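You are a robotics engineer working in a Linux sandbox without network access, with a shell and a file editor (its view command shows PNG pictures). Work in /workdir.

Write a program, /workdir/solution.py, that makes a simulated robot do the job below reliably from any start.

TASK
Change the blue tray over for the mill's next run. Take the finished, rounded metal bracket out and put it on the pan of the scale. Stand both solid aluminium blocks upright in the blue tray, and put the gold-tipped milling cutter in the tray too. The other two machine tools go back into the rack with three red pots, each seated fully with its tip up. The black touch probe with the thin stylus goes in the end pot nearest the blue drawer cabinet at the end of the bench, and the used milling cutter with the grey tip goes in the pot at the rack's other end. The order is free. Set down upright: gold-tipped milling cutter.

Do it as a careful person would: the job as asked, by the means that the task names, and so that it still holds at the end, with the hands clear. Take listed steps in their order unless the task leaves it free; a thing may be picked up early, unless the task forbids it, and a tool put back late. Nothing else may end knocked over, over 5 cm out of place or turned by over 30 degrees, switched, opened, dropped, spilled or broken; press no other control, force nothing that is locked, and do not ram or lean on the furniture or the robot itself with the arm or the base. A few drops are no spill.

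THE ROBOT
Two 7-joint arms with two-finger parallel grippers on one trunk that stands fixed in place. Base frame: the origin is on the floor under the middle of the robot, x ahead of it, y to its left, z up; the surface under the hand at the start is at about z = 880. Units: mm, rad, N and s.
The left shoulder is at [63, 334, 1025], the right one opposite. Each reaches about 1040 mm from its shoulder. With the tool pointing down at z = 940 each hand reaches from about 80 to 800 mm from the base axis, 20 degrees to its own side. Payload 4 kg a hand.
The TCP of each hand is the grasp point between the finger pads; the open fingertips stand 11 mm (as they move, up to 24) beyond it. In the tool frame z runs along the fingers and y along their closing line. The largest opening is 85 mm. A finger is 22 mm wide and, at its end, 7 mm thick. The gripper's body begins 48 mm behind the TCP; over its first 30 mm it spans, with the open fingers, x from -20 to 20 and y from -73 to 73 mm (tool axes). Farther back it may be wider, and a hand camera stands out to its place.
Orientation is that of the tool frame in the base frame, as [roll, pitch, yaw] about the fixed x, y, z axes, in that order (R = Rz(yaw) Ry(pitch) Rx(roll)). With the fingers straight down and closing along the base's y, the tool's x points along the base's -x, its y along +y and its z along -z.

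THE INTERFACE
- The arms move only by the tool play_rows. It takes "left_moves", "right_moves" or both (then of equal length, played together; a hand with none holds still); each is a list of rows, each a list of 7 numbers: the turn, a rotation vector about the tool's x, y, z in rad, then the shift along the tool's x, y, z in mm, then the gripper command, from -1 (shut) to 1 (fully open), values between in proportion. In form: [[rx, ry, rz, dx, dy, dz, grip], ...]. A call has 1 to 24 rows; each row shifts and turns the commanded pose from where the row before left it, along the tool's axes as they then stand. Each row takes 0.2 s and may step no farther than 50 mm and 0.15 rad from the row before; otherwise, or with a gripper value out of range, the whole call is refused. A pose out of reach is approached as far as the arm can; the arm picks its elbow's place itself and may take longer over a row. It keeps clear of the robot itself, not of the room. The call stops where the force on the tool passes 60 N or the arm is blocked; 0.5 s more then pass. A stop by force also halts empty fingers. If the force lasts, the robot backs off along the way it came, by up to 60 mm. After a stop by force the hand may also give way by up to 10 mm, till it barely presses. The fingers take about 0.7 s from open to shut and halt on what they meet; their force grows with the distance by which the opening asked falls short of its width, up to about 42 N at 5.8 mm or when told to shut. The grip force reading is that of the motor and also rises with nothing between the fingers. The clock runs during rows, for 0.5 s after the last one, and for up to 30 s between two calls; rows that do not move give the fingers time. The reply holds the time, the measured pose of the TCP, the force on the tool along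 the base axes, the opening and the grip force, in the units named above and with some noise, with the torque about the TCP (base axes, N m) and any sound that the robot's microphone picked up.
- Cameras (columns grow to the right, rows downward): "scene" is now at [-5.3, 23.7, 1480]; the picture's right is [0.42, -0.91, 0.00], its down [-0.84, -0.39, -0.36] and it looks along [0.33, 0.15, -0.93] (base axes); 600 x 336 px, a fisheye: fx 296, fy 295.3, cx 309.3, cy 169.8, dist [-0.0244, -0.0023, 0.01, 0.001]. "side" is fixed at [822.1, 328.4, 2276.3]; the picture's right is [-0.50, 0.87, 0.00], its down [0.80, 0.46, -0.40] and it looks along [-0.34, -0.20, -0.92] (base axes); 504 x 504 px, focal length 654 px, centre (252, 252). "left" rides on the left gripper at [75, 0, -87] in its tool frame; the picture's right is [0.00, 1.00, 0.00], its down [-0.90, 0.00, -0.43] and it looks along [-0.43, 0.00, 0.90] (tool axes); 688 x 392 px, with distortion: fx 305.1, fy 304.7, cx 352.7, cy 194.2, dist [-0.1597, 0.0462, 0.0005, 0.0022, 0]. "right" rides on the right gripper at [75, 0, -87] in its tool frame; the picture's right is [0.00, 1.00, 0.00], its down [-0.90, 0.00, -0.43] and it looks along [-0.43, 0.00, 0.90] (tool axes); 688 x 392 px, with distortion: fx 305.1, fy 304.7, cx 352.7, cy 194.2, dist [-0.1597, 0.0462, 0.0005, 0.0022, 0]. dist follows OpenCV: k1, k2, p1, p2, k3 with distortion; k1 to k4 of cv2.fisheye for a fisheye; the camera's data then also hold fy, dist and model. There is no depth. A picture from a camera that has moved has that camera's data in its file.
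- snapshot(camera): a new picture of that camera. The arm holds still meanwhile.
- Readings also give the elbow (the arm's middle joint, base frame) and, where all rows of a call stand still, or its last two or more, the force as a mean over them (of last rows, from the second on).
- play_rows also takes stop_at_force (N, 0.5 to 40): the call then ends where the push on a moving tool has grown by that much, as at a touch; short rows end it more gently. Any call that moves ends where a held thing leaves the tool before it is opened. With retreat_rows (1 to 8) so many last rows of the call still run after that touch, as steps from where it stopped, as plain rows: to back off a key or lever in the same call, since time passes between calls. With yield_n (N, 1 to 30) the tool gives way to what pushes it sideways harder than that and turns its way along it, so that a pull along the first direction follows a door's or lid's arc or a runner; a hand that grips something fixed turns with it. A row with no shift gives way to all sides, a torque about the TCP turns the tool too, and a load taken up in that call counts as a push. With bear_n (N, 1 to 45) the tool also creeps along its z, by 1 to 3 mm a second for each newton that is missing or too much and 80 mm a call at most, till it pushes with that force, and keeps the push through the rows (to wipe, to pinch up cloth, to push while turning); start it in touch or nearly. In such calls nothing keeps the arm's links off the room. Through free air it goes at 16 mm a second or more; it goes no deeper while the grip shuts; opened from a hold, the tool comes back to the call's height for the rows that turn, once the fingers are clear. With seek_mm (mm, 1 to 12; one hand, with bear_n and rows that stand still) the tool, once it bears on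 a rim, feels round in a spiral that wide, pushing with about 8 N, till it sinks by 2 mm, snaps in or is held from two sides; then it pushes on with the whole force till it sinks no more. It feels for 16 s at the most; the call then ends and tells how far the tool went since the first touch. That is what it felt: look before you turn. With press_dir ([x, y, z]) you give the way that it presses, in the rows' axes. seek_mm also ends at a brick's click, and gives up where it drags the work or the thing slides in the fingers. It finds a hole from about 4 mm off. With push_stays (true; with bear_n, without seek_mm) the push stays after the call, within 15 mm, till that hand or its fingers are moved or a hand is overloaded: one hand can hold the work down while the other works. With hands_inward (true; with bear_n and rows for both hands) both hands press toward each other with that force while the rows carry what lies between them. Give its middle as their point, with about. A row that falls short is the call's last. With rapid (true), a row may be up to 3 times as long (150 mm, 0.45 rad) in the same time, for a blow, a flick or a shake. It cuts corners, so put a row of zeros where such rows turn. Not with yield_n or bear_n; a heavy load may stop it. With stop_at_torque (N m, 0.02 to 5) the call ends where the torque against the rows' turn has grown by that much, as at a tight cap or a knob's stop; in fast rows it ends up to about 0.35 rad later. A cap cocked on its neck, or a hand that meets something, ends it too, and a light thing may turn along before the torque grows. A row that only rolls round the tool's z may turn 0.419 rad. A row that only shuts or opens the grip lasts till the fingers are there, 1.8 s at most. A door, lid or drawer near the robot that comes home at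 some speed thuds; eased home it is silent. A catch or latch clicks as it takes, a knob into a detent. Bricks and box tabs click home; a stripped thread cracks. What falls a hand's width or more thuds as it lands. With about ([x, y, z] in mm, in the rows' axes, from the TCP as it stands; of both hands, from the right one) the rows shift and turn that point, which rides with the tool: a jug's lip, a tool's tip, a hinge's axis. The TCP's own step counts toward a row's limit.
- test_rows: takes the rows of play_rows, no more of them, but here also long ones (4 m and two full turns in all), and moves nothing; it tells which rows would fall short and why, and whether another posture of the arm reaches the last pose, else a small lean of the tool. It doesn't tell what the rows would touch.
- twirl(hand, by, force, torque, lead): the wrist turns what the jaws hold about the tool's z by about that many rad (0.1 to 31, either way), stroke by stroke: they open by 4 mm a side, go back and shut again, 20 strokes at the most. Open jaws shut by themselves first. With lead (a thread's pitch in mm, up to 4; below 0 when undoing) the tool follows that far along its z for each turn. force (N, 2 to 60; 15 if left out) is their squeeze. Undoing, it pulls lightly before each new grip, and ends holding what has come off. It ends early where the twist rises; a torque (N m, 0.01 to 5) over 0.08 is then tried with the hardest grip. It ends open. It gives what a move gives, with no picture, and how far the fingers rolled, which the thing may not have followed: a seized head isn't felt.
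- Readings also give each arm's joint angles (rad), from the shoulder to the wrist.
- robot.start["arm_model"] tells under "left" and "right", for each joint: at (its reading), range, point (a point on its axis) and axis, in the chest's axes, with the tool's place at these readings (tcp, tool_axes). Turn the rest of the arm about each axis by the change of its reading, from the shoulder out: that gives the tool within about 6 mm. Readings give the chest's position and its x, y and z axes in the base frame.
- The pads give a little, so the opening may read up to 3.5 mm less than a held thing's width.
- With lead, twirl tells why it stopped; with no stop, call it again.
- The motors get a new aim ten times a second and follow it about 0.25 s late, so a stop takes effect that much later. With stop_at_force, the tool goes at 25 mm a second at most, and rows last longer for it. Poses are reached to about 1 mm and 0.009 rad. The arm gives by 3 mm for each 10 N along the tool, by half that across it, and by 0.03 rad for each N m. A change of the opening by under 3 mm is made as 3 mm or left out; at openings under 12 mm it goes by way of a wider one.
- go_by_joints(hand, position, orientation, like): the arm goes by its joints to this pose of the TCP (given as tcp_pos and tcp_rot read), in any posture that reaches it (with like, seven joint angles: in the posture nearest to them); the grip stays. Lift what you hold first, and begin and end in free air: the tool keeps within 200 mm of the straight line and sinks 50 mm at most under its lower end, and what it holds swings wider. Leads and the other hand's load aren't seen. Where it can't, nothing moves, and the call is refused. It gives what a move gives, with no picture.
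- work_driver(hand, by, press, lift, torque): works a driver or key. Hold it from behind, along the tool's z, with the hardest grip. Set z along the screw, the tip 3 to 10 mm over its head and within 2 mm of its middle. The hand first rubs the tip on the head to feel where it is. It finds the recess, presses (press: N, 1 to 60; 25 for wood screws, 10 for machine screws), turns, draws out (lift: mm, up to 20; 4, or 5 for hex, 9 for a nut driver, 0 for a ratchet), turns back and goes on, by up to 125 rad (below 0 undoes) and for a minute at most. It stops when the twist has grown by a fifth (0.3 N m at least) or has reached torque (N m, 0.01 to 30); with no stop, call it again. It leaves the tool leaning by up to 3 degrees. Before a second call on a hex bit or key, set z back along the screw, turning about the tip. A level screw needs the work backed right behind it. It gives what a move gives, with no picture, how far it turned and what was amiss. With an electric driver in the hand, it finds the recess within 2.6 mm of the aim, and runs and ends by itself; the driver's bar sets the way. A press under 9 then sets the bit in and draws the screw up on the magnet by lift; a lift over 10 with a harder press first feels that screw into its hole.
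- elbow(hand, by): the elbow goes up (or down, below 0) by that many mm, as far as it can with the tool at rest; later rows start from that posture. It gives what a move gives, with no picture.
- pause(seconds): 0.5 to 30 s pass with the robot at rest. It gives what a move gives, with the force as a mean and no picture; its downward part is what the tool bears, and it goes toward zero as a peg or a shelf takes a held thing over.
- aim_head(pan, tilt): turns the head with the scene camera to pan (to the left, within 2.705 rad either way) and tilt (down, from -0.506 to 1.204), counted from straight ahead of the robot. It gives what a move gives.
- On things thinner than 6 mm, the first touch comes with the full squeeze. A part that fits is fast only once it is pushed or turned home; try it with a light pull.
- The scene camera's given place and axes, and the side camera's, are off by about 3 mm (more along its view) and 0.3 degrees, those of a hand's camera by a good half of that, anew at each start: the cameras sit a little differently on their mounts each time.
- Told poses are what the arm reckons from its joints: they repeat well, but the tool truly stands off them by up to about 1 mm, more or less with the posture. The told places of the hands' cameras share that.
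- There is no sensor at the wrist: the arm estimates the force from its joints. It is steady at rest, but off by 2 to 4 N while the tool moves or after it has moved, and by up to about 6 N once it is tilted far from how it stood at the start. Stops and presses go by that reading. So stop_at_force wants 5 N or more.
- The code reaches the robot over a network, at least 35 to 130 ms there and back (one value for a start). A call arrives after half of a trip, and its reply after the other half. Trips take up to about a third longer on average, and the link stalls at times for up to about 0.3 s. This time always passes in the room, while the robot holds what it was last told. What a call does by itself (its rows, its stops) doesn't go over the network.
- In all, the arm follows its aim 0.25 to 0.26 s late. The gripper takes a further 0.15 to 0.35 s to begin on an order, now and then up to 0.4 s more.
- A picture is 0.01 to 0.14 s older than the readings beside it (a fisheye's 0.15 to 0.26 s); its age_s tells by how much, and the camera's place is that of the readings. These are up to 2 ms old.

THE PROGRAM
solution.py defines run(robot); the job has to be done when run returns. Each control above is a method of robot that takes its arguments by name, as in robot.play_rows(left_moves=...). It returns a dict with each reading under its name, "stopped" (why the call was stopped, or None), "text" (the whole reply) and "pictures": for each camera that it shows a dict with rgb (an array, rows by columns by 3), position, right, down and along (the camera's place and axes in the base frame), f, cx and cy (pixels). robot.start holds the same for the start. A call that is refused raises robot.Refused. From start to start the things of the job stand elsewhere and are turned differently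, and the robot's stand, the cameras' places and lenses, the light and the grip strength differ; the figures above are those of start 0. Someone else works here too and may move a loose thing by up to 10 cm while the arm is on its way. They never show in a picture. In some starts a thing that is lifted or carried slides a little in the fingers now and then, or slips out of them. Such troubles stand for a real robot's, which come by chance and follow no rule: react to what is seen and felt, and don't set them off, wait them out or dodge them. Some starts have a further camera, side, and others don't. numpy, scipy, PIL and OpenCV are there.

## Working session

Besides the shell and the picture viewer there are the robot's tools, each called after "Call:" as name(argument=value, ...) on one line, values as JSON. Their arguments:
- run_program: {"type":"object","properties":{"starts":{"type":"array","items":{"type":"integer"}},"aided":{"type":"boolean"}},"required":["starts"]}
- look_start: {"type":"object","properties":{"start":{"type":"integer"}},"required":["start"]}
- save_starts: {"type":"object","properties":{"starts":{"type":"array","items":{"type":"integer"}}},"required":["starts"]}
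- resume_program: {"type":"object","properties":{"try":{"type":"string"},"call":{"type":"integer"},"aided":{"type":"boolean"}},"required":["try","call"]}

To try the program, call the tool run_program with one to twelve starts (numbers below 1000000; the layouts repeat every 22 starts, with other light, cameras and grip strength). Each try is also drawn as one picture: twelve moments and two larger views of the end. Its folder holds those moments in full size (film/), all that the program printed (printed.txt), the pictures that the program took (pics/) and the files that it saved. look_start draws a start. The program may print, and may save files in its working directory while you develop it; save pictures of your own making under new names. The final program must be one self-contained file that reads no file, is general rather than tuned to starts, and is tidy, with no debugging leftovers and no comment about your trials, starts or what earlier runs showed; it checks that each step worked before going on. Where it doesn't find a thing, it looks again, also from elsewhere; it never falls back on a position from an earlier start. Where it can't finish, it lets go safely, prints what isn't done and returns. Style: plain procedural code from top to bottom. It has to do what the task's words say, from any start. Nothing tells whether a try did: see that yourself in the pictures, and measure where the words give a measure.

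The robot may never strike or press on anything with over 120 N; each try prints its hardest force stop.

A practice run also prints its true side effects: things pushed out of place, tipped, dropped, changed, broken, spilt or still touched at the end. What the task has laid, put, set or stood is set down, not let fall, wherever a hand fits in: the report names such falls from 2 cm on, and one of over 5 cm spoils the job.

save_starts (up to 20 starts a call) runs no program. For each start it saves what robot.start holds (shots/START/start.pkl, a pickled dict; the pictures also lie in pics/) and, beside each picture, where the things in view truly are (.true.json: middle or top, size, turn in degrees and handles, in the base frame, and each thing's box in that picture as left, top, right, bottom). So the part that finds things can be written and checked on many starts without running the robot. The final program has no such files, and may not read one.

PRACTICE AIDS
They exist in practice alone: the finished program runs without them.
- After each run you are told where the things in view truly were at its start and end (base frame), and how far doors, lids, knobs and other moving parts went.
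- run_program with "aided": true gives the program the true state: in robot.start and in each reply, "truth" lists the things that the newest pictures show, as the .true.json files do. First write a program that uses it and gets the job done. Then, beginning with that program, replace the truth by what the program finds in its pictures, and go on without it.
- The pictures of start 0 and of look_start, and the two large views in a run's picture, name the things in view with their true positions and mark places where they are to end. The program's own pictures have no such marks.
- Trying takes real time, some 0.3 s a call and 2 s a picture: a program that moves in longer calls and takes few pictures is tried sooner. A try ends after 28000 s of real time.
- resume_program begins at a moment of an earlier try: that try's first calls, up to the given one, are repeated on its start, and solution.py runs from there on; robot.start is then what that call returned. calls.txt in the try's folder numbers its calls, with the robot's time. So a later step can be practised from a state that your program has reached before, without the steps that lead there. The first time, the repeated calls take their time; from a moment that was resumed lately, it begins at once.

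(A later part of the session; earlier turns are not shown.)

Call:
run_program(starts=[669,670,671,672,673,674], aided=false)

```text
start 669: the program ran to its end; ended at 631 s after 244 calls; force stops 0; side effects: none; picture: runs/035_start669/film.png
truly, at the start (base frame, mm): milled bracket middle [513.0, -200.0, 932.0], turned 90.0 degrees; parts scale pan top [523.0, 330.0, 985.0], turned 90.0 degrees; aluminium block middle [244.0, 156.0, 930.0], turned 43.0 degrees; parts tray top [513.0, -200.0, 884.0], turned 92.0 degrees; aluminium block middle [440.0, 94.0, 930.0], turned 168.0 degrees; used milling cutter middle [670.0, -74.0, 951.0], turned 3.0 degrees; right tool rack pot top [240.0, -80.0, 892.0], turned 90.0 degrees; touch probe middle [599.0, 100.0, 958.0], turned -119.0 degrees; left tool rack pot top [240.0, -320.0, 892.0], turned 90.0 degrees; gold-tipped milling cutter middle [240.0, -200.0, 964.0], turned 90.0 degrees; parts scale middle [543.0, 330.0, 1090.0], turned 90.0 degrees; parts tray middle [513.0, -200.0, 910.0], turned 92.0 degrees; oil brush middle [280.0, -550.0, 979.0], turned 90.0 degrees; brush pot middle [280.0, -550.0, 935.0], turned 90.0 degrees
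truly, at the end (base frame, mm): milled bracket middle [499.0, 269.0, 1033.0], turned -91.0 degrees; parts scale pan top [523.0, 330.0, 985.0], turned 90.0 degrees; aluminium block middle [515.0, -297.0, 934.0], turned 1.0 degrees; parts tray top [513.0, -200.0, 884.0], turned 92.0 degrees; aluminium block middle [512.0, -95.0, 934.0], turned -178.0 degrees; used milling cutter middle [241.0, -80.0, 964.0], turned -28.0 degrees; right tool rack pot top [240.0, -80.0, 892.0], turned 90.0 degrees; touch probe middle [240.0, -321.0, 971.0], turned -90.0 degrees; left tool rack pot top [240.0, -320.0, 892.0], turned 90.0 degrees; gold-tipped milling cutter middle [554.0, -192.0, 955.0], turned 33.0 degrees; oil brush middle [280.0, -550.0, 979.0], turned 90.0 degrees; brush pot middle [280.0, -550.0, 935.0], turned 90.0 degrees; measuring jug middle [300.0, -750.0, 952.0], turned 110.0 degrees
truly, parts that move: height gauge slider slides from 0 (shut) to 160 (open) mm: 2.3 at the start, 2.3 to 2.3 on the way, 2.3 at the end; parts scale tare button slides from 0 (shut) to 2 (open) mm: -0 at the start, -0 to -0 on the way, -0 at the end
The tray is changed over.

start 670: the program ran to its end; ended at 556 s after 211 calls; force stops 0; side effects: none; picture: runs/035_start670/film.png
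truly, at the start (base frame, mm): milled bracket middle [544.0, -150.0, 932.0], turned 90.0 degrees; parts scale pan top [554.0, 380.0, 985.0], turned 90.0 degrees; aluminium block middle [329.0, 115.0, 930.0], turned 90.0 degrees; parts tray top [545.0, -150.0, 884.0], turned 92.0 degrees; aluminium block middle [563.0, 116.0, 930.0], turned -83.0 degrees; used milling cutter middle [855.0, -1.0, 951.0], turned -45.0 degrees; right tool rack pot top [390.0, -30.0, 892.0], turned 90.0 degrees; touch probe middle [691.0, 139.0, 958.0], turned -21.0 degrees; left tool rack pot top [390.0, -270.0, 892.0], turned 90.0 degrees; gold-tipped milling cutter middle [390.0, -150.0, 964.0], turned 90.0 degrees; parts tray middle [545.0, -150.0, 910.0], turned 92.0 degrees; oil brush middle [430.0, -500.0, 979.0], turned 90.0 degrees; brush pot middle [430.0, -500.0, 935.0], turned 90.0 degrees; parts scale middle [574.0, 380.0, 1090.0], turned 90.0 degrees; oil dish middle [600.0, -480.0, 898.0], turned 90.0 degrees
truly, at the end (base frame, mm): milled bracket middle [557.0, 382.0, 1033.0], turned -89.0 degrees; parts scale pan top [554.0, 380.0, 985.0], turned 90.0 degrees; aluminium block middle [546.0, -254.0, 934.0], turned 2.0 degrees; parts tray top [545.0, -150.0, 884.0], turned 92.0 degrees; aluminium block middle [541.0, -50.0, 934.0], turned 2.0 degrees; used milling cutter middle [391.0, -30.0, 964.0], turned -105.0 degrees; right tool rack pot top [390.0, -30.0, 892.0], turned 90.0 degrees; touch probe middle [390.0, -272.0, 971.0], turned -80.0 degrees; left tool rack pot top [390.0, -270.0, 892.0], turned 90.0 degrees; gold-tipped milling cutter middle [547.0, -151.0, 955.0], turned 92.0 degrees; oil brush middle [430.0, -500.0, 979.0], turned 90.0 degrees
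truly, parts that move: height gauge slider slides from 0 (shut) to 160 (open) mm: 2.3 at the start, 2.3 to 2.3 on the way, 2.3 at the end; parts scale tare button slides from 0 (shut) to 2 (open) mm: -0 at the start, -0 to -0 on the way, -0 at the end
The tray is changed over.

start 671: the program ran to its end; ended at 526 s after 202 calls; force stops 0; side effects: none; picture: runs/035_start671/film.png
truly, at the start (base frame, mm): milled bracket middle [470.0, -118.0, 932.0], turned 90.0 degrees; parts scale pan top [480.0, 412.0, 985.0], turned 90.0 degrees; aluminium block middle [234.0, 305.0, 930.0], turned 99.0 degrees; parts tray top [470.0, -118.0, 884.0], turned 92.0 degrees; aluminium block middle [449.0, 167.0, 930.0], turned 81.0 degrees; used milling cutter middle [740.0, -66.0, 951.0], turned 77.0 degrees; right tool rack pot top [240.0, -30.0, 892.0], turned 90.0 degrees; touch probe middle [682.0, 155.0, 958.0], turned 69.0 degrees; left tool rack pot top [240.0, -270.0, 892.0], turned 90.0 degrees; gold-tipped milling cutter middle [240.0, -150.0, 964.0], turned 90.0 degrees; parts tray middle [470.0, -118.0, 910.0], turned 92.0 degrees; parts scale middle [500.0, 412.0, 1090.0], turned 90.0 degrees; oil brush middle [280.0, -500.0, 979.0], turned 90.0 degrees; brush pot middle [280.0, -500.0, 935.0], turned 90.0 degrees; oil dish middle [450.0, -480.0, 898.0], turned 90.0 degrees
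truly, at the end (base frame, mm): milled bracket middle [475.0, 407.0, 1033.0], turned 90.0 degrees; parts scale pan top [480.0, 412.0, 985.0], turned 90.0 degrees; aluminium block middle [475.0, -213.0, 934.0], turned 2.0 degrees; aluminium block middle [466.0, -21.0, 934.0], turned 2.0 degrees; used milling cutter middle [239.0, -30.0, 964.0], turned -164.0 degrees; right tool rack pot top [240.0, -30.0, 892.0], turned 90.0 degrees; touch probe middle [239.0, -270.0, 971.0], turned -21.0 degrees; left tool rack pot top [240.0, -270.0, 892.0], turned 90.0 degrees; gold-tipped milling cutter middle [470.0, -115.0, 955.0], turned 92.0 degrees; oil brush middle [280.0, -500.0, 979.0], turned 90.0 degrees; measuring jug middle [300.0, -700.0, 952.0], turned 110.0 degrees; brush pot middle [280.0, -500.0, 935.0], turned 90.0 degrees; lid middle [310.0, -910.0, 1063.0], turned 90.0 degrees
truly, parts that move: height gauge slider slides from 0 (shut) to 160 (open) mm: 2.3 at the start, 2.3 to 2.3 on the way, 2.3 at the end; parts scale tare button slides from 0 (shut) to 2 (open) mm: -0 at the start, -0 to -0 on the way, -0 at the end
The tray is changed over.

start 672: the program ran to its end; ended at 1524 s after 494 calls; force stops 0; side effects: swarf tin was pushed out of place; picture: runs/035_start672/film.png
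truly, at the start (base frame, mm): milled bracket middle [507.0, -100.0, 932.0], turned 90.0 degrees; parts scale pan top [517.0, 430.0, 985.0], turned 90.0 degrees; aluminium block middle [329.0, -21.0, 930.0], turned -88.0 degrees; parts tray top [507.0, -100.0, 884.0], turned 92.0 degrees; aluminium block middle [317.0, 166.0, 930.0], turned 133.0 degrees; used milling cutter middle [727.0, -6.0, 951.0], turned -27.0 degrees; right tool rack pot top [240.0, 20.0, 892.0], turned 90.0 degrees; touch probe middle [660.0, 124.0, 958.0], turned 46.0 degrees; left tool rack pot top [240.0, -220.0, 892.0], turned 90.0 degrees; gold-tipped milling cutter middle [240.0, -100.0, 964.0], turned 90.0 degrees; parts tray middle [507.0, -100.0, 910.0], turned 92.0 degrees; oil brush middle [280.0, -450.0, 979.0], turned 90.0 degrees; parts scale middle [537.0, 430.0, 1090.0], turned 90.0 degrees; brush pot middle [280.0, -450.0, 935.0], turned 90.0 degrees; oil dish middle [450.0, -430.0, 898.0], turned 90.0 degrees
truly, at the end (base frame, mm): milled bracket middle [520.0, 421.0, 1033.0], turned 89.0 degrees; parts scale pan top [517.0, 430.0, 985.0], turned 90.0 degrees; aluminium block middle [511.0, -199.0, 934.0], turned -178.0 degrees; parts tray top [507.0, -100.0, 884.0], turned 92.0 degrees; aluminium block middle [504.0, -1.0, 934.0], turned -178.0 degrees; used milling cutter middle [241.0, 20.0, 964.0], turned 63.0 degrees; right tool rack pot top [240.0, 20.0, 892.0], turned 90.0 degrees; touch probe middle [241.0, -219.0, 971.0], turned 166.0 degrees; left tool rack pot top [240.0, -220.0, 892.0], turned 90.0 degrees; gold-tipped milling cutter middle [547.0, -102.0, 955.0], turned 87.0 degrees; measuring jug middle [300.0, -650.0, 952.0], turned 110.0 degrees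; oil brush middle [280.0, -450.0, 979.0], turned 90.0 degrees; lid middle [310.0, -860.0, 1063.0], turned 90.0 degrees; brush pot middle [280.0, -450.0, 935.0], turned 90.0 degrees; coolant concentrate bottle middle [310.0, -860.0, 974.0], turned 90.0 degrees
truly, parts that move: height gauge slider slides from 0 (shut) to 160 (open) mm: 2.3 at the start, 2.3 to 2.3 on the way, 2.3 at the end; parts scale tare button slides from 0 (shut) to 2 (open) mm: -0 at the start, -0 to -0 on the way, -0 at the end
The tray is changed over.

start 673: the program ran to its end; ended at 505 s after 202 calls; force stops 0; side effects: none; picture: runs/035_start673/film.png
truly, at the start (base frame, mm): milled bracket middle [574.0, -250.0, 932.0], turned 90.0 degrees; parts scale pan top [584.0, 280.0, 985.0], turned 90.0 degrees; aluminium block middle [336.0, 109.0, 930.0], turned -56.0 degrees; parts tray top [574.0, -250.0, 884.0], turned 92.0 degrees; aluminium block middle [544.0, -7.0, 930.0], turned -145.0 degrees; used milling cutter middle [764.0, -119.0, 951.0], turned -105.0 degrees; right tool rack pot top [290.0, -130.0, 892.0], turned 90.0 degrees; touch probe middle [744.0, 53.0, 958.0], turned 124.0 degrees; left tool rack pot top [290.0, -370.0, 892.0], turned 90.0 degrees; gold-tipped milling cutter middle [290.0, -250.0, 964.0], turned 90.0 degrees; parts scale middle [604.0, 280.0, 1090.0], turned 90.0 degrees; parts tray middle [574.0, -250.0, 910.0], turned 92.0 degrees
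truly, at the end (base frame, mm): milled bracket middle [601.0, 225.0, 1033.0], turned -120.0 degrees; parts scale pan top [584.0, 280.0, 985.0], turned 90.0 degrees; aluminium block middle [575.0, -349.0, 934.0], turned 2.0 degrees; parts tray top [574.0, -250.0, 884.0], turned 92.0 degrees; aluminium block middle [574.0, -152.0, 934.0], turned -177.0 degrees; used milling cutter middle [291.0, -129.0, 964.0], turned 135.0 degrees; right tool rack pot top [290.0, -130.0, 892.0], turned 90.0 degrees; touch probe middle [291.0, -369.0, 971.0], turned 123.0 degrees; left tool rack pot top [290.0, -370.0, 892.0], turned 90.0 degrees; gold-tipped milling cutter middle [577.0, -251.0, 955.0], turned 92.0 degrees; oil brush middle [330.0, -600.0, 979.0], turned 90.0 degrees; brush pot middle [330.0, -600.0, 935.0], turned 90.0 degrees; measuring jug middle [350.0, -800.0, 952.0], turned 110.0 degrees
truly, parts that move: height gauge slider slides from 0 (shut) to 160 (open) mm: 2.3 at the start, 2.3 to 2.3 on the way, 2.3 at the end; parts scale tare button slides from 0 (shut) to 2 (open) mm: -0 at the start, -0 to -0 on the way, -0 at the end
The tray is changed over.

start 674: the program ran to its end; ended at 753 s after 257 calls; force stops 0; side effects: none; picture: runs/035_start674/film.png
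truly, at the start (base frame, mm): milled bracket middle [675.0, -200.0, 932.0], turned 90.0 degrees; parts scale pan top [685.0, 330.0, 985.0], turned 90.0 degrees; aluminium block middle [421.0, 115.0, 930.0], turned 91.0 degrees; parts tray top [675.0, -200.0, 884.0], turned 92.0 degrees; aluminium block middle [563.0, 37.0, 930.0], turned 85.0 degrees; used milling cutter middle [906.0, -171.0, 951.0], turned -116.0 degrees; right tool rack pot top [390.0, -80.0, 892.0], turned 90.0 degrees; touch probe middle [853.0, -45.0, 958.0], turned -139.0 degrees; left tool rack pot top [390.0, -320.0, 892.0], turned 90.0 degrees; gold-tipped milling cutter middle [390.0, -200.0, 964.0], turned 90.0 degrees; oil brush middle [430.0, -550.0, 979.0], turned 90.0 degrees; brush pot middle [430.0, -550.0, 935.0], turned 90.0 degrees; parts tray middle [675.0, -200.0, 910.0], turned 92.0 degrees; oil dish middle [600.0, -530.0, 898.0], turned 90.0 degrees; parts scale middle [705.0, 330.0, 1090.0], turned 90.0 degrees
truly, at the end (base frame, mm): milled bracket middle [707.0, 268.0, 1033.0], turned 59.0 degrees; parts scale pan top [685.0, 330.0, 985.0], turned 90.0 degrees; aluminium block middle [675.0, -300.0, 934.0], turned 2.0 degrees; parts tray top [675.0, -200.0, 884.0], turned 92.0 degrees; aluminium block middle [658.0, -101.0, 934.0], turned 1.0 degrees; used milling cutter middle [391.0, -81.0, 964.0], turned -145.0 degrees; right tool rack pot top [390.0, -80.0, 892.0], turned 90.0 degrees; touch probe middle [391.0, -320.0, 971.0], turned 101.0 degrees; left tool rack pot top [390.0, -320.0, 892.0], turned 90.0 degrees; gold-tipped milling cutter middle [674.0, -201.0, 955.0], turned 91.0 degrees; oil brush middle [430.0, -550.0, 979.0], turned 90.0 degrees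; brush pot middle [430.0, -550.0, 935.0], turned 90.0 degrees
truly, parts that move: parts scale tare button slides from 0 (shut) to 2 (open) mm: -0 at the start, -0 to -0 on the way, -0 at the end; height gauge slider slides from 0 (shut) to 160 (open) mm: 2.3 at the start, 2.3 to 2.3 on the way, 2.3 at the end
The tray is changed over.
```

```bash
cd /workdir; ls runs/035_start672; cat runs/035_start672/printed.txt; cat runs/035_start672/calls.txt | cut -c1-150 | head -520
```

```text
calls.txt
film
film.png
pics
printed.txt
solution.py
The tray is changed over.
1 0.1 s snapshot
2 0.4 s snapshot
3 1.9 s aim_head
4 2.0 s snapshot
5 7.2 s go_by_joints
6 9.9 s go_by_joints
7 12.4 s go_by_joints
8 15.2 s go_by_joints
9 18.0 s go_by_joints
10 20.6 s go_by_joints
11 23.4 s go_by_joints
12 26.1 s go_by_joints
13 28.7 s go_by_joints
14 31.3 s go_by_joints
15 31.5 s snapshot
16 34.2 s go_by_joints
17 36.8 s go_by_joints
18 37.0 s snapshot
19 38.5 s aim_head
20 41.1 s go_by_joints
21 43.8 s go_by_joints
22 46.4 s go_by_joints
23 49.0 s go_by_joints
24 49.2 s snapshot
25 52.9 s go_by_joints
26 53.0 s snapshot
27 85.0 s go_by_joints
28 87.1 s go_by_joints
29 89.1 s go_by_joints
30 91.8 s go_by_joints
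31 91.9 s snapshot
32 96.0 s go_by_joints
33 98.7 s go_by_joints
34 100.7 s go_by_joints
35 102.5 s go_by_joints
36 107.5 s go_by_joints
37 110.1 s go_by_joints
38 112.5 s go_by_joints
39 112.6 s snapshot
40 115.8 s play_rows
41 120.6 s play_rows
42 121.5 s play_rows
43 121.6 s snapshot
44 124.6 s play_rows
45 127.7 s play_rows
46 129.2 s play_rows
47 134.6 s play_rows
48 135.7 s play_rows
49 136.5 s play_rows
50 138.8 s play_rows
51 140.1 s play_rows
52 141.9 s play_rows
53 144.3 s play_rows
54 146.3 s play_rows
55 146.4 s snapshot
56 153.4 s go_by_joints
57 155.8 s go_by_joints
58 158.0 s go_by_joints
59 159.1 s go_by_joints
60 159.2 s snapshot
61 169.8 s go_by_joints
62 171.9 s go_by_joints
63 174.2 s go_by_joints
64 176.4 s go_by_joints
65 176.5 s snapshot
66 178.9 s play_rows
67 183.8 s play_rows
68 184.6 s play_rows
69 184.8 s snapshot
70 187.4 s play_rows
71 189.8 s play_rows
72 192.0 s play_rows
73 194.3 s play_rows
74 194.4 s snapshot
75 199.1 s go_by_joints
76 201.2 s go_by_joints
77 203.3 s go_by_joints
78 205.2 s go_by_joints
79 205.4 s snapshot
80 215.9 s go_by_joints
81 218.1 s go_by_joints
82 220.1 s go_by_joints
83 222.8 s go_by_joints
84 225.4 s go_by_joints
85 225.6 s snapshot
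86 228.1 s play_rows
87 233.2 s play_rows
88 234.1 s play_rows
89 234.2 s snapshot
90 236.3 s play_rows
91 238.6 s play_rows
92 240.9 s play_rows
93 243.1 s play_rows
94 243.2 s snapshot
95 247.9 s go_by_joints
96 250.2 s go_by_joints
97 252.2 s go_by_joints
98 254.7 s go_by_joints
99 257.2 s go_by_joints
100 257.5 s snapshot
101 268.6 s go_by_joints
102 270.6 s go_by_joints
103 272.7 s go_by_joints
104 275.2 s go_by_joints
105 275.3 s snapshot
106 278.1 s play_rows
107 283.2 s play_rows
108 284.0 s play_rows
109 284.1 s snapshot
110 286.5 s play_rows
111 289.1 s play_rows
112 290.8 s play_rows
113 295.4 s play_rows
114 295.5 s snapshot
115 299.4 s play_rows
116 300.2 s play_rows
117 303.1 s play_rows
118 305.6 s play_rows
119 307.8 s play_rows
120 307.9 s snapshot
121 312.9 s go_by_joints
122 314.9 s go_by_joints
123 316.9 s go_by_joints
124 318.8 s go_by_joints
125 319.0 s snapshot
126 331.5 s go_by_joints
127 333.6 s go_by_joints
128 335.8 s go_by_joints
129 338.0 s go_by_joints
130 340.4 s go_by_joints
131 342.5 s go_by_joints
132 344.7 s go_by_joints
133 344.8 s snapshot
134 347.7 s play_rows
135 353.0 s play_rows
136 353.8 s play_rows
137 353.9 s snapshot
138 356.2 s play_rows
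139 359.7 s play_rows
140 360.5 s play_rows
141 364.4 s play_rows
142 364.5 s snapshot
143 369.0 s play_rows
144 369.8 s play_rows
145 372.8 s play_rows
146 375.9 s play_rows
147 378.1 s play_rows
148 378.2 s snapshot
149 382.8 s go_by_joints
150 385.0 s go_by_joints
151 387.1 s go_by_joints
152 389.0 s go_by_joints
153 390.9 s go_by_joints
154 391.0 s snapshot
155 397.6 s go_by_joints
156 399.7 s go_by_joints
157 402.0 s go_by_joints
158 404.4 s go_by_joints
159 404.5 s snapshot
160 410.3 s go_by_joints
161 412.4 s go_by_joints
162 412.6 s snapshot
163 414.9 s play_rows
164 419.9 s play_rows
165 420.8 s play_rows
166 420.9 s snapshot
167 423.1 s play_rows
168 425.6 s play_rows
169 427.6 s play_rows
170 429.8 s play_rows
171 431.6 s play_rows
172 431.8 s snapshot
173 436.3 s go_by_joints
174 439.0 s go_by_joints
175 441.5 s go_by_joints
176 441.6 s snapshot
177 448.6 s go_by_joints
178 451.2 s go_by_joints
179 453.7 s go_by_joints
180 456.2 s go_by_joints
181 456.3 s snapshot
182 463.4 s go_by_joints
183 465.7 s go_by_joints
184 468.0 s go_by_joints
185 468.1 s snapshot
186 470.2 s play_rows
187 475.1 s play_rows
188 475.9 s play_rows
189 476.1 s snapshot
190 478.6 s play_rows
191 481.3 s play_rows
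192 483.4 s play_rows
193 485.6 s play_rows
194 487.4 s play_rows
195 487.6 s snapshot
196 496.2 s go_by_joints
197 499.6 s go_by_joints
198 501.7 s go_by_joints
199 503.8 s go_by_joints
200 505.7 s go_by_joints
201 505.9 s snapshot
202 510.6 s go_by_joints
203 512.9 s go_by_joints
204 515.5 s go_by_joints
205 515.7 s snapshot
206 524.5 s go_by_joints
207 527.7 s go_by_joints
208 530.1 s go_by_joints
209 532.5 s go_by_joints
210 535.6 s go_by_joints
211 537.9 s go_by_joints
212 540.5 s go_by_joints
213 542.5 s go_by_joints
214 542.7 s snapshot
215 569.1 s go_by_joints
216 571.8 s go_by_joints
217 574.4 s go_by_joints
218 578.7 s go_by_joints
219 581.8 s go_by_joints
220 584.8 s go_by_joints
221 587.4 s go_by_joints
222 587.6 s snapshot
223 592.6 s play_rows
224 595.3 s play_rows
225 600.4 s play_rows
226 602.8 s play_rows
227 605.3 s play_rows
228 607.3 s play_rows
229 609.6 s play_rows
230 611.2 s play_rows
231 611.3 s snapshot
232 618.2 s go_by_joints
233 620.4 s go_by_joints
234 622.7 s go_by_joints
235 624.8 s go_by_joints
236 624.9 s snapshot
237 629.1 s go_by_joints
238 631.6 s go_by_joints
239 634.2 s go_by_joints
240 634.3 s snapshot
241 641.5 s go_by_joints
242 644.1 s go_by_joints
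243 646.8 s go_by_joints
244 650.5 s go_by_joints
245 653.5 s go_by_joints
246 653.7 s snapshot
247 680.5 s go_by_joints
248 682.2 s go_by_joints
249 684.4 s go_by_joints
250 686.8 s go_by_joints
251 689.9 s go_by_joints
252 692.7 s go_by_joints
253 695.2 s go_by_joints
254 695.3 s snapshot
255 722.9 s go_by_joints
256 725.5 s go_by_joints
257 728.0 s go_by_joints
258 731.0 s go_by_joints
259 733.0 s go_by_joints
260 735.4 s go_by_joints
261 737.4 s go_by_joints
262 737.5 s snapshot
263 763.5 s go_by_joints
264 765.6 s go_by_joints
265 767.8 s go_by_joints
266 769.6 s go_by_joints
267 770.6 s go_by_joints
268 773.4 s go_by_joints
269 776.3 s go_by_joints
270 778.8 s go_by_joints
271 781.4 s go_by_joints
272 781.5 s snapshot
273 808.2 s go_by_joints
274 810.7 s go_by_joints
275 813.4 s go_by_joints
276 814.5 s go_by_joints
277 817.7 s go_by_joints
278 819.9 s go_by_joints
279 822.4 s go_by_joints
280 824.3 s go_by_joints
281 824.4 s snapshot
282 851.6 s go_by_joints
283 853.5 s go_by_joints
284 856.3 s go_by_joints
285 858.2 s go_by_joints
286 859.3 s go_by_joints
287 862.5 s go_by_joints
288 865.4 s go_by_joints
289 868.5 s go_by_joints
290 868.6 s snapshot
291 895.6 s go_by_joints
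292 898.1 s go_by_joints
293 900.5 s go_by_joints
294 901.5 s go_by_joints
295 905.1 s go_by_joints
296 907.3 s go_by_joints
297 909.8 s go_by_joints
298 912.3 s go_by_joints
299 912.4 s snapshot
300 940.0 s go_by_joints
301 942.4 s go_by_joints
302 945.8 s go_by_joints
303 946.8 s go_by_joints
304 949.7 s go_by_joints
305 952.5 s go_by_joints
306 954.5 s go_by_joints
307 956.4 s go_by_joints
308 956.6 s snapshot
309 981.4 s go_by_joints
310 984.3 s go_by_joints
311 987.0 s go_by_joints
312 988.0 s go_by_joints
313 991.7 s go_by_joints
314 994.0 s go_by_joints
315 996.0 s go_by_joints
316 998.0 s go_by_joints
317 998.1 s snapshot
318 1028.4 s go_by_joints
319 1031.1 s go_by_joints
320 1033.9 s go_by_joints
321 1034.9 s go_by_joints
322 1038.0 s go_by_joints
323 1040.1 s go_by_joints
324 1042.2 s go_by_joints
325 1044.8 s go_by_joints
326 1044.9 s snapshot
327 1071.0 s go_by_joints
328 1073.1 s go_by_joints
329 1075.3 s go_by_joints
330 1077.3 s go_by_joints
331 1080.6 s go_by_joints
332 1082.9 s go_by_joints
333 1085.2 s go_by_joints
334 1085.4 s snapshot
335 1111.0 s go_by_joints
336 1113.3 s go_by_joints
337 1115.6 s go_by_joints
338 1121.0 s go_by_joints
339 1123.6 s go_by_joints
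340 1125.7 s go_by_joints
341 1127.8 s go_by_joints
342 1127.9 s snapshot
343 1133.0 s play_rows
344 1135.0 s play_rows
345 1139.8 s play_rows
346 1140.6 s play_rows
347 1142.2 s play_rows
348 1146.3 s play_rows
349 1147.9 s play_rows
350 1150.1 s play_rows
351 1151.9 s play_rows
352 1152.1 s snapshot
353 1159.1 s go_by_joints
354 1161.3 s go_by_joints
355 1163.5 s go_by_joints
356 1165.4 s go_by_joints
357 1165.6 s snapshot
358 1170.6 s go_by_joints
359 1173.5 s go_by_joints
360 1176.2 s go_by_joints
361 1178.1 s go_by_joints
362 1178.3 s snapshot
363 1182.7 s play_rows
364 1184.4 s play_rows
365 1190.2 s play_rows
366 1191.7 s play_rows
367 1193.3 s play_rows
368 1197.5 s play_rows
369 1197.7 s snapshot
370 1204.7 s play_rows
371 1209.8 s play_rows
372 1210.0 s snapshot
373 1213.6 s play_rows
374 1216.8 s play_rows
375 1217.7 s play_rows
376 1220.6 s play_rows
377 1222.4 s play_rows
378 1224.7 s play_rows
379 1226.3 s play_rows
380 1226.4 s snapshot
381 1230.6 s go_by_joints
382 1232.7 s go_by_joints
383 1234.9 s go_by_joints
384 1237.3 s go_by_joints
385 1240.6 s go_by_joints
386 1240.8 s snapshot
387 1248.7 s go_by_joints
388 1251.7 s go_by_joints
389 1255.9 s go_by_joints
390 1256.0 s snapshot
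391 1264.4 s go_by_joints
392 1269.1 s go_by_joints
393 1269.2 s snapshot
394 1277.4 s play_rows
395 1282.2 s play_rows
396 1283.1 s play_rows
397 1283.2 s snapshot
398 1285.9 s play_rows
399 1288.5 s play_rows
400 1289.5 s play_rows
401 1292.9 s play_rows
402 1296.4 s play_rows
403 1296.5 s snapshot
404 1298.5 s play_rows
405 1299.3 s play_rows
406 1303.2 s play_rows
407 1305.4 s play_rows
408 1307.3 s play_rows
409 1309.5 s play_rows
410 1311.2 s play_rows
411 1311.3 s snapshot
412 1313.7 s go_by_joints
413 1318.8 s go_by_joints
414 1321.5 s go_by_joints
415 1324.3 s go_by_joints
416 1324.5 s snapshot
417 1340.9 s go_by_joints
418 1343.3 s go_by_joints
419 1345.8 s go_by_joints
420 1348.2 s go_by_joints
421 1348.4 s snapshot
422 1356.7 s play_rows
423 1361.8 s play_rows
424 1362.6 s play_rows
425 1362.8 s snapshot
426 1365.1 s play_rows
427 1367.2 s play_rows
428 1369.2 s play_rows
429 1371.4 s play_rows
430 1373.1 s play_rows
431 1373.2 s snapshot
432 1383.7 s go_by_joints
433 1385.9 s go_by_joints
434 1388.0 s go_by_joints
435 1390.1 s go_by_joints
436 1392.2 s go_by_joints
437 1392.3 s snapshot
438 1409.0 s go_by_joints
439 1411.6 s go_by_joints
440 1414.2 s go_by_joints
441 1416.6 s go_by_joints
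442 1416.7 s snapshot
443 1418.7 s play_rows
444 1423.8 s play_rows
445 1424.6 s play_rows
446 1424.7 s snapshot
447 1427.3 s play_rows
448 1429.6 s play_rows
449 1430.4 s play_rows
450 1434.4 s play_rows
451 1434.5 s snapshot
452 1434.9 s snapshot
453 1438.5 s play_rows
454 1439.3 s play_rows
455 1442.3 s play_rows
456 1443.9 s play_rows
457 1446.1 s play_rows
458 1447.8 s play_rows
459 1447.9 s snapshot
460 1454.1 s go_by_joints
461 1456.5 s go_by_joints
462 1458.9 s go_by_joints
463 1461.3 s go_by_joints
464 1461.5 s snapshot
465 1469.5 s go_by_joints
466 1471.4 s go_by_joints
467 1473.9 s go_by_joints
468 1476.2 s go_by_joints
469 1476.4 s snapshot
470 1481.6 s go_by_joints
471 1481.7 s snapshot
472 1483.6 s play_rows
473 1488.6 s play_rows
474 1489.5 s play_rows
475 1489.7 s snapshot
476 1492.1 s play_rows
477 1494.3 s play_rows
478 1495.1 s play_rows
479 1498.0 s play_rows
480 1498.1 s snapshot
481 1499.2 s play_rows
482 1500.0 s play_rows
483 1502.9 s play_rows
484 1506.0 s play_rows
485 1507.2 s play_rows
486 1509.0 s play_rows
487 1511.3 s play_rows
488 1512.9 s play_rows
489 1513.1 s snapshot
490 1517.1 s go_by_joints
491 1519.5 s go_by_joints
492 1521.3 s go_by_joints
493 1523.4 s go_by_joints
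494 1523.5 s snapshot
```

View /workdir/runs/035_start672/film.png

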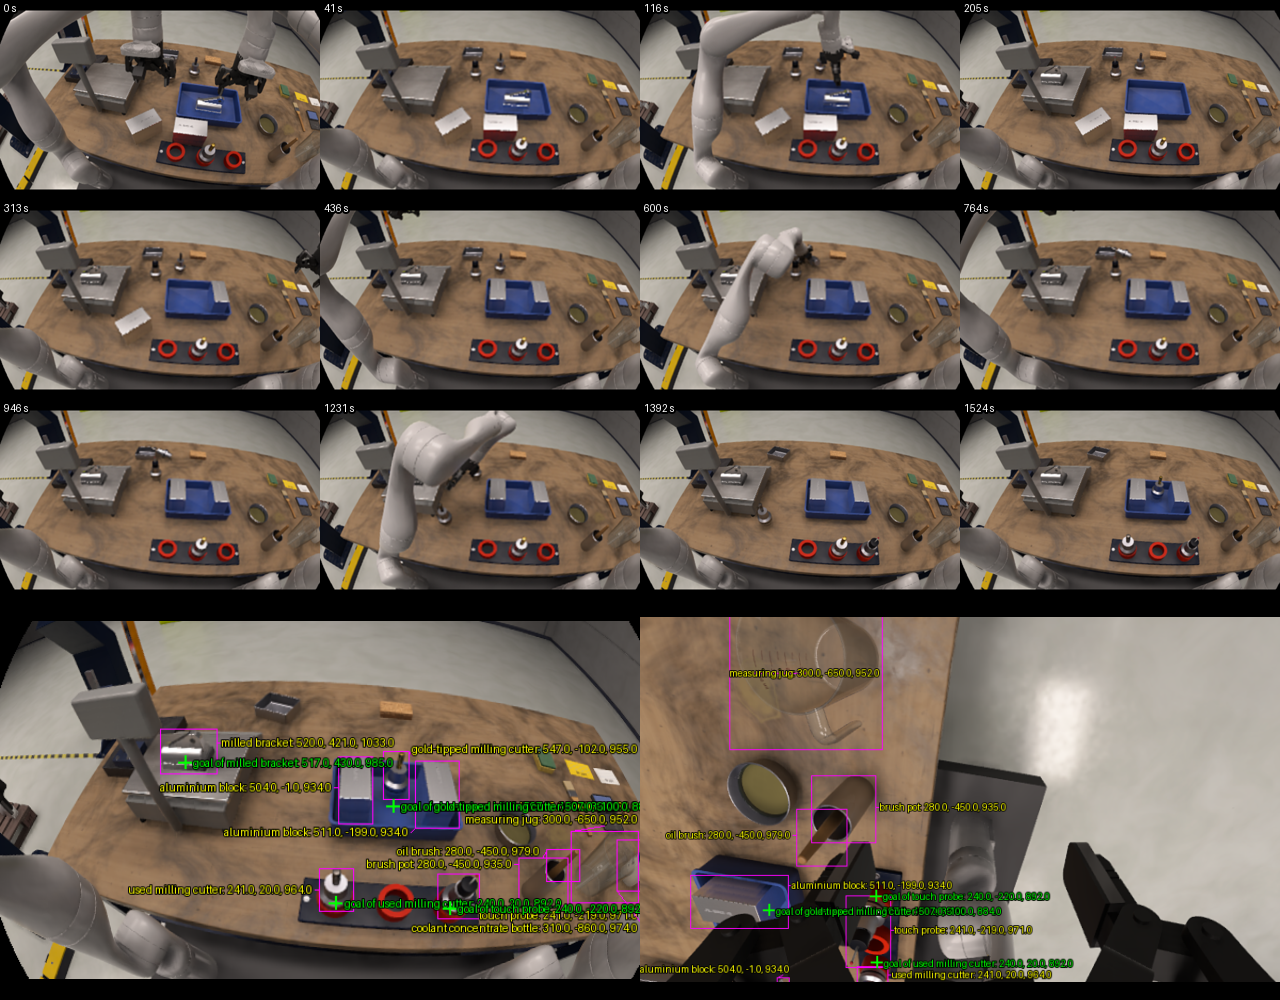

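```bash
cd /workdir; ls runs/035_start672/pics | grep png | tr '\n' ' '; cat /tmp/ends.py; python3 /tmp/ends.py 035; ls runs/035_start672/film
```

```text
000_left.png 000_right.png 000_scene.png 000_side.png 001_left.png 002_right.png 004_scene.png 020_left.png 024_right.png 032_scene.png 034_scene.png 041_right.png 051_left.png 056_left.png 071_left.png 077_scene.png 083_right.png 088_right.png 094_right.png 100_scene.png 107_right.png 112_right.png 117_right.png 124_scene.png 130_right.png 134_right.png 140_scene.png 146_right.png 152_scene.png 161_left.png 166_left.png 171_scene.png 177_left.png 184_scene.png 189_left.png 193_left.png 197_left.png 203_left.png 208_scene.png 213_right.png 218_right.png 222_right.png 228_right.png 235_scene.png 239_right.png 249_left.png 258_left.png 268_left.png 273_scene.png 277_left.png 283_left.png 292_left.png 301_left.png 312_left.png 322_left.png 332_left.png 342_left.png 352_left.png 362_left.png 371_right.png 380_right.png 389_left.png 399_left.png 404_scene.png 409_left.png 416_left.png 419_left.png 427_left.png 434_scene.png 438_right.png 441_right.png 445_right.png 451_right.png 460_right.png 465_scene.png 470_left.png 474_left.png 480_left.png 486_scene.png 491_left.png 495_left.png 500_scene.png 501_left.png 508_left.png 513_scene.png 518_right.png 520_right.png 524_right.png 529_right.png 538_right.png 543_scene.png import sys, glob, cv2, numpy as np
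fs = sorted(glob.glob('/workdir/runs/%s_start*/film.png' % sys.argv[1]))
tiles = []
for f in fs:
    im = cv2.imread(f)[617:, :640]
    t = im[40:370, 60:620].copy(); cv2.putText(t, f.split('/')[-2], (5, 18), 0, 0.6, (255, 255, 255), 2); tiles.append(t)
while len(tiles) % 3: tiles.append(np.zeros_like(tiles[0]))
cv2.imwrite('/tmp/v/a.png', np.vstack([np.hstack(tiles[i:i + 3]) for i in range(0, len(tiles), 3)]))
00_0s.png
01_41s.png
02_116s.png
03_205s.png
04_313s.png
05_436s.png
06_600s.png
07_764s.png
08_946s.png
09_1231s.png
10_1392s.png
11_1524s.png
```

View /tmp/v/a.png

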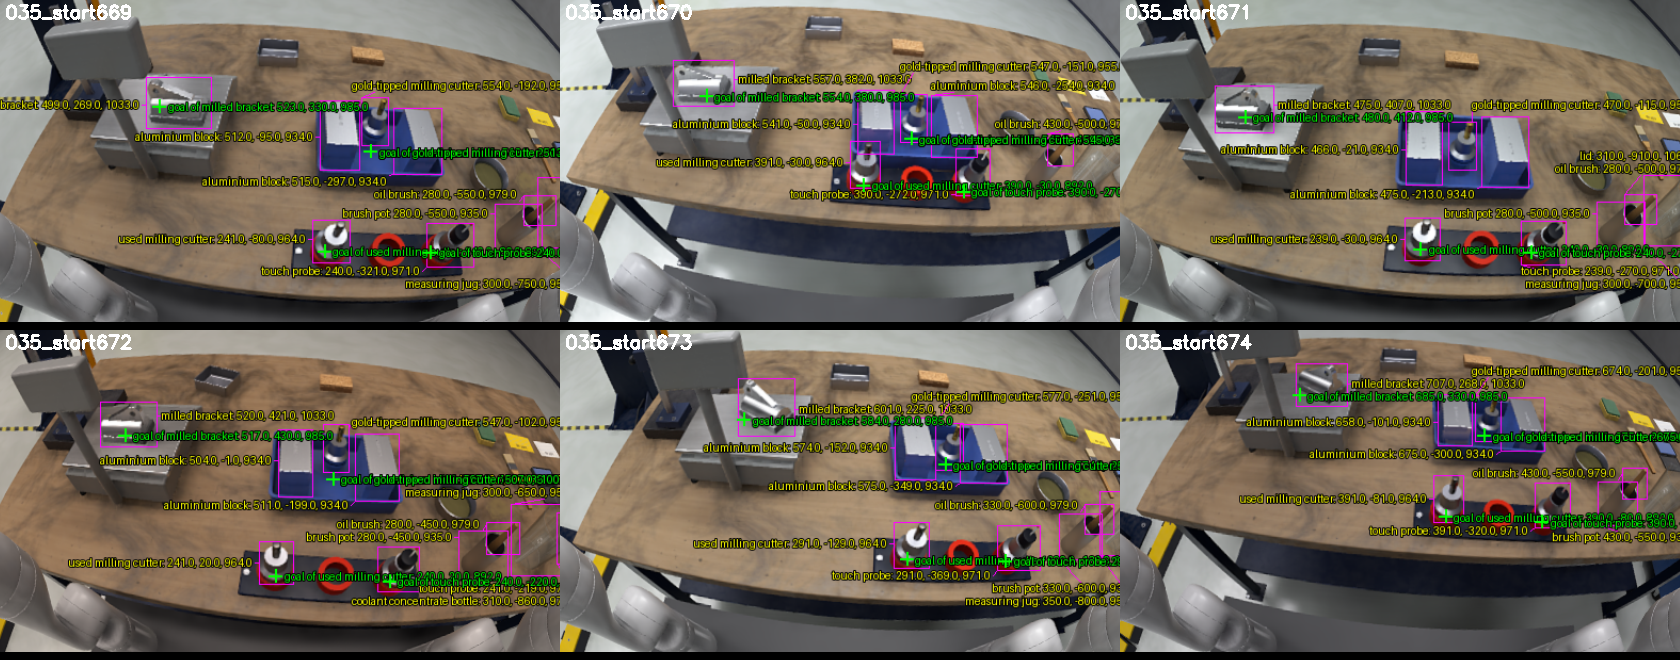

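```bash
cd /workdir; python3 - <<'E'
import cv2, numpy as np
d='runs/035_start672/pics/'
names=['208_scene','213_right','218_right','222_right','228_right','235_scene','239_right','249_left','258_left','268_left','273_scene','277_left']
t=[]
for n in names:
    im=cv2.resize(cv2.imread(d+n+'.png'),(600,340)); cv2.putText(im,n,(5,20),0,0.7,(0,255,255),2); t.append(im)
cv2.imwrite('/tmp/v/b.png',np.vstack([np.hstack(t[i:i+3]) for i in range(0,12,3)]))
names=['283_left','389_left','399_left','404_scene','409_left','416_left','419_left','427_left','434_scene','438_right','441_right','445_right']
t=[]
for n in names:
    im=cv2.resize(cv2.imread(d+n+'.png'),(600,340)); cv2.putText(im,n,(5,20),0,0.7,(0,255,255),2); t.append(im)
cv2.imwrite('/tmp/v/c.png',np.vstack([np.hstack(t[i:i+3]) for i in range(0,12,3)]))
E
```

```text
(no output)
```

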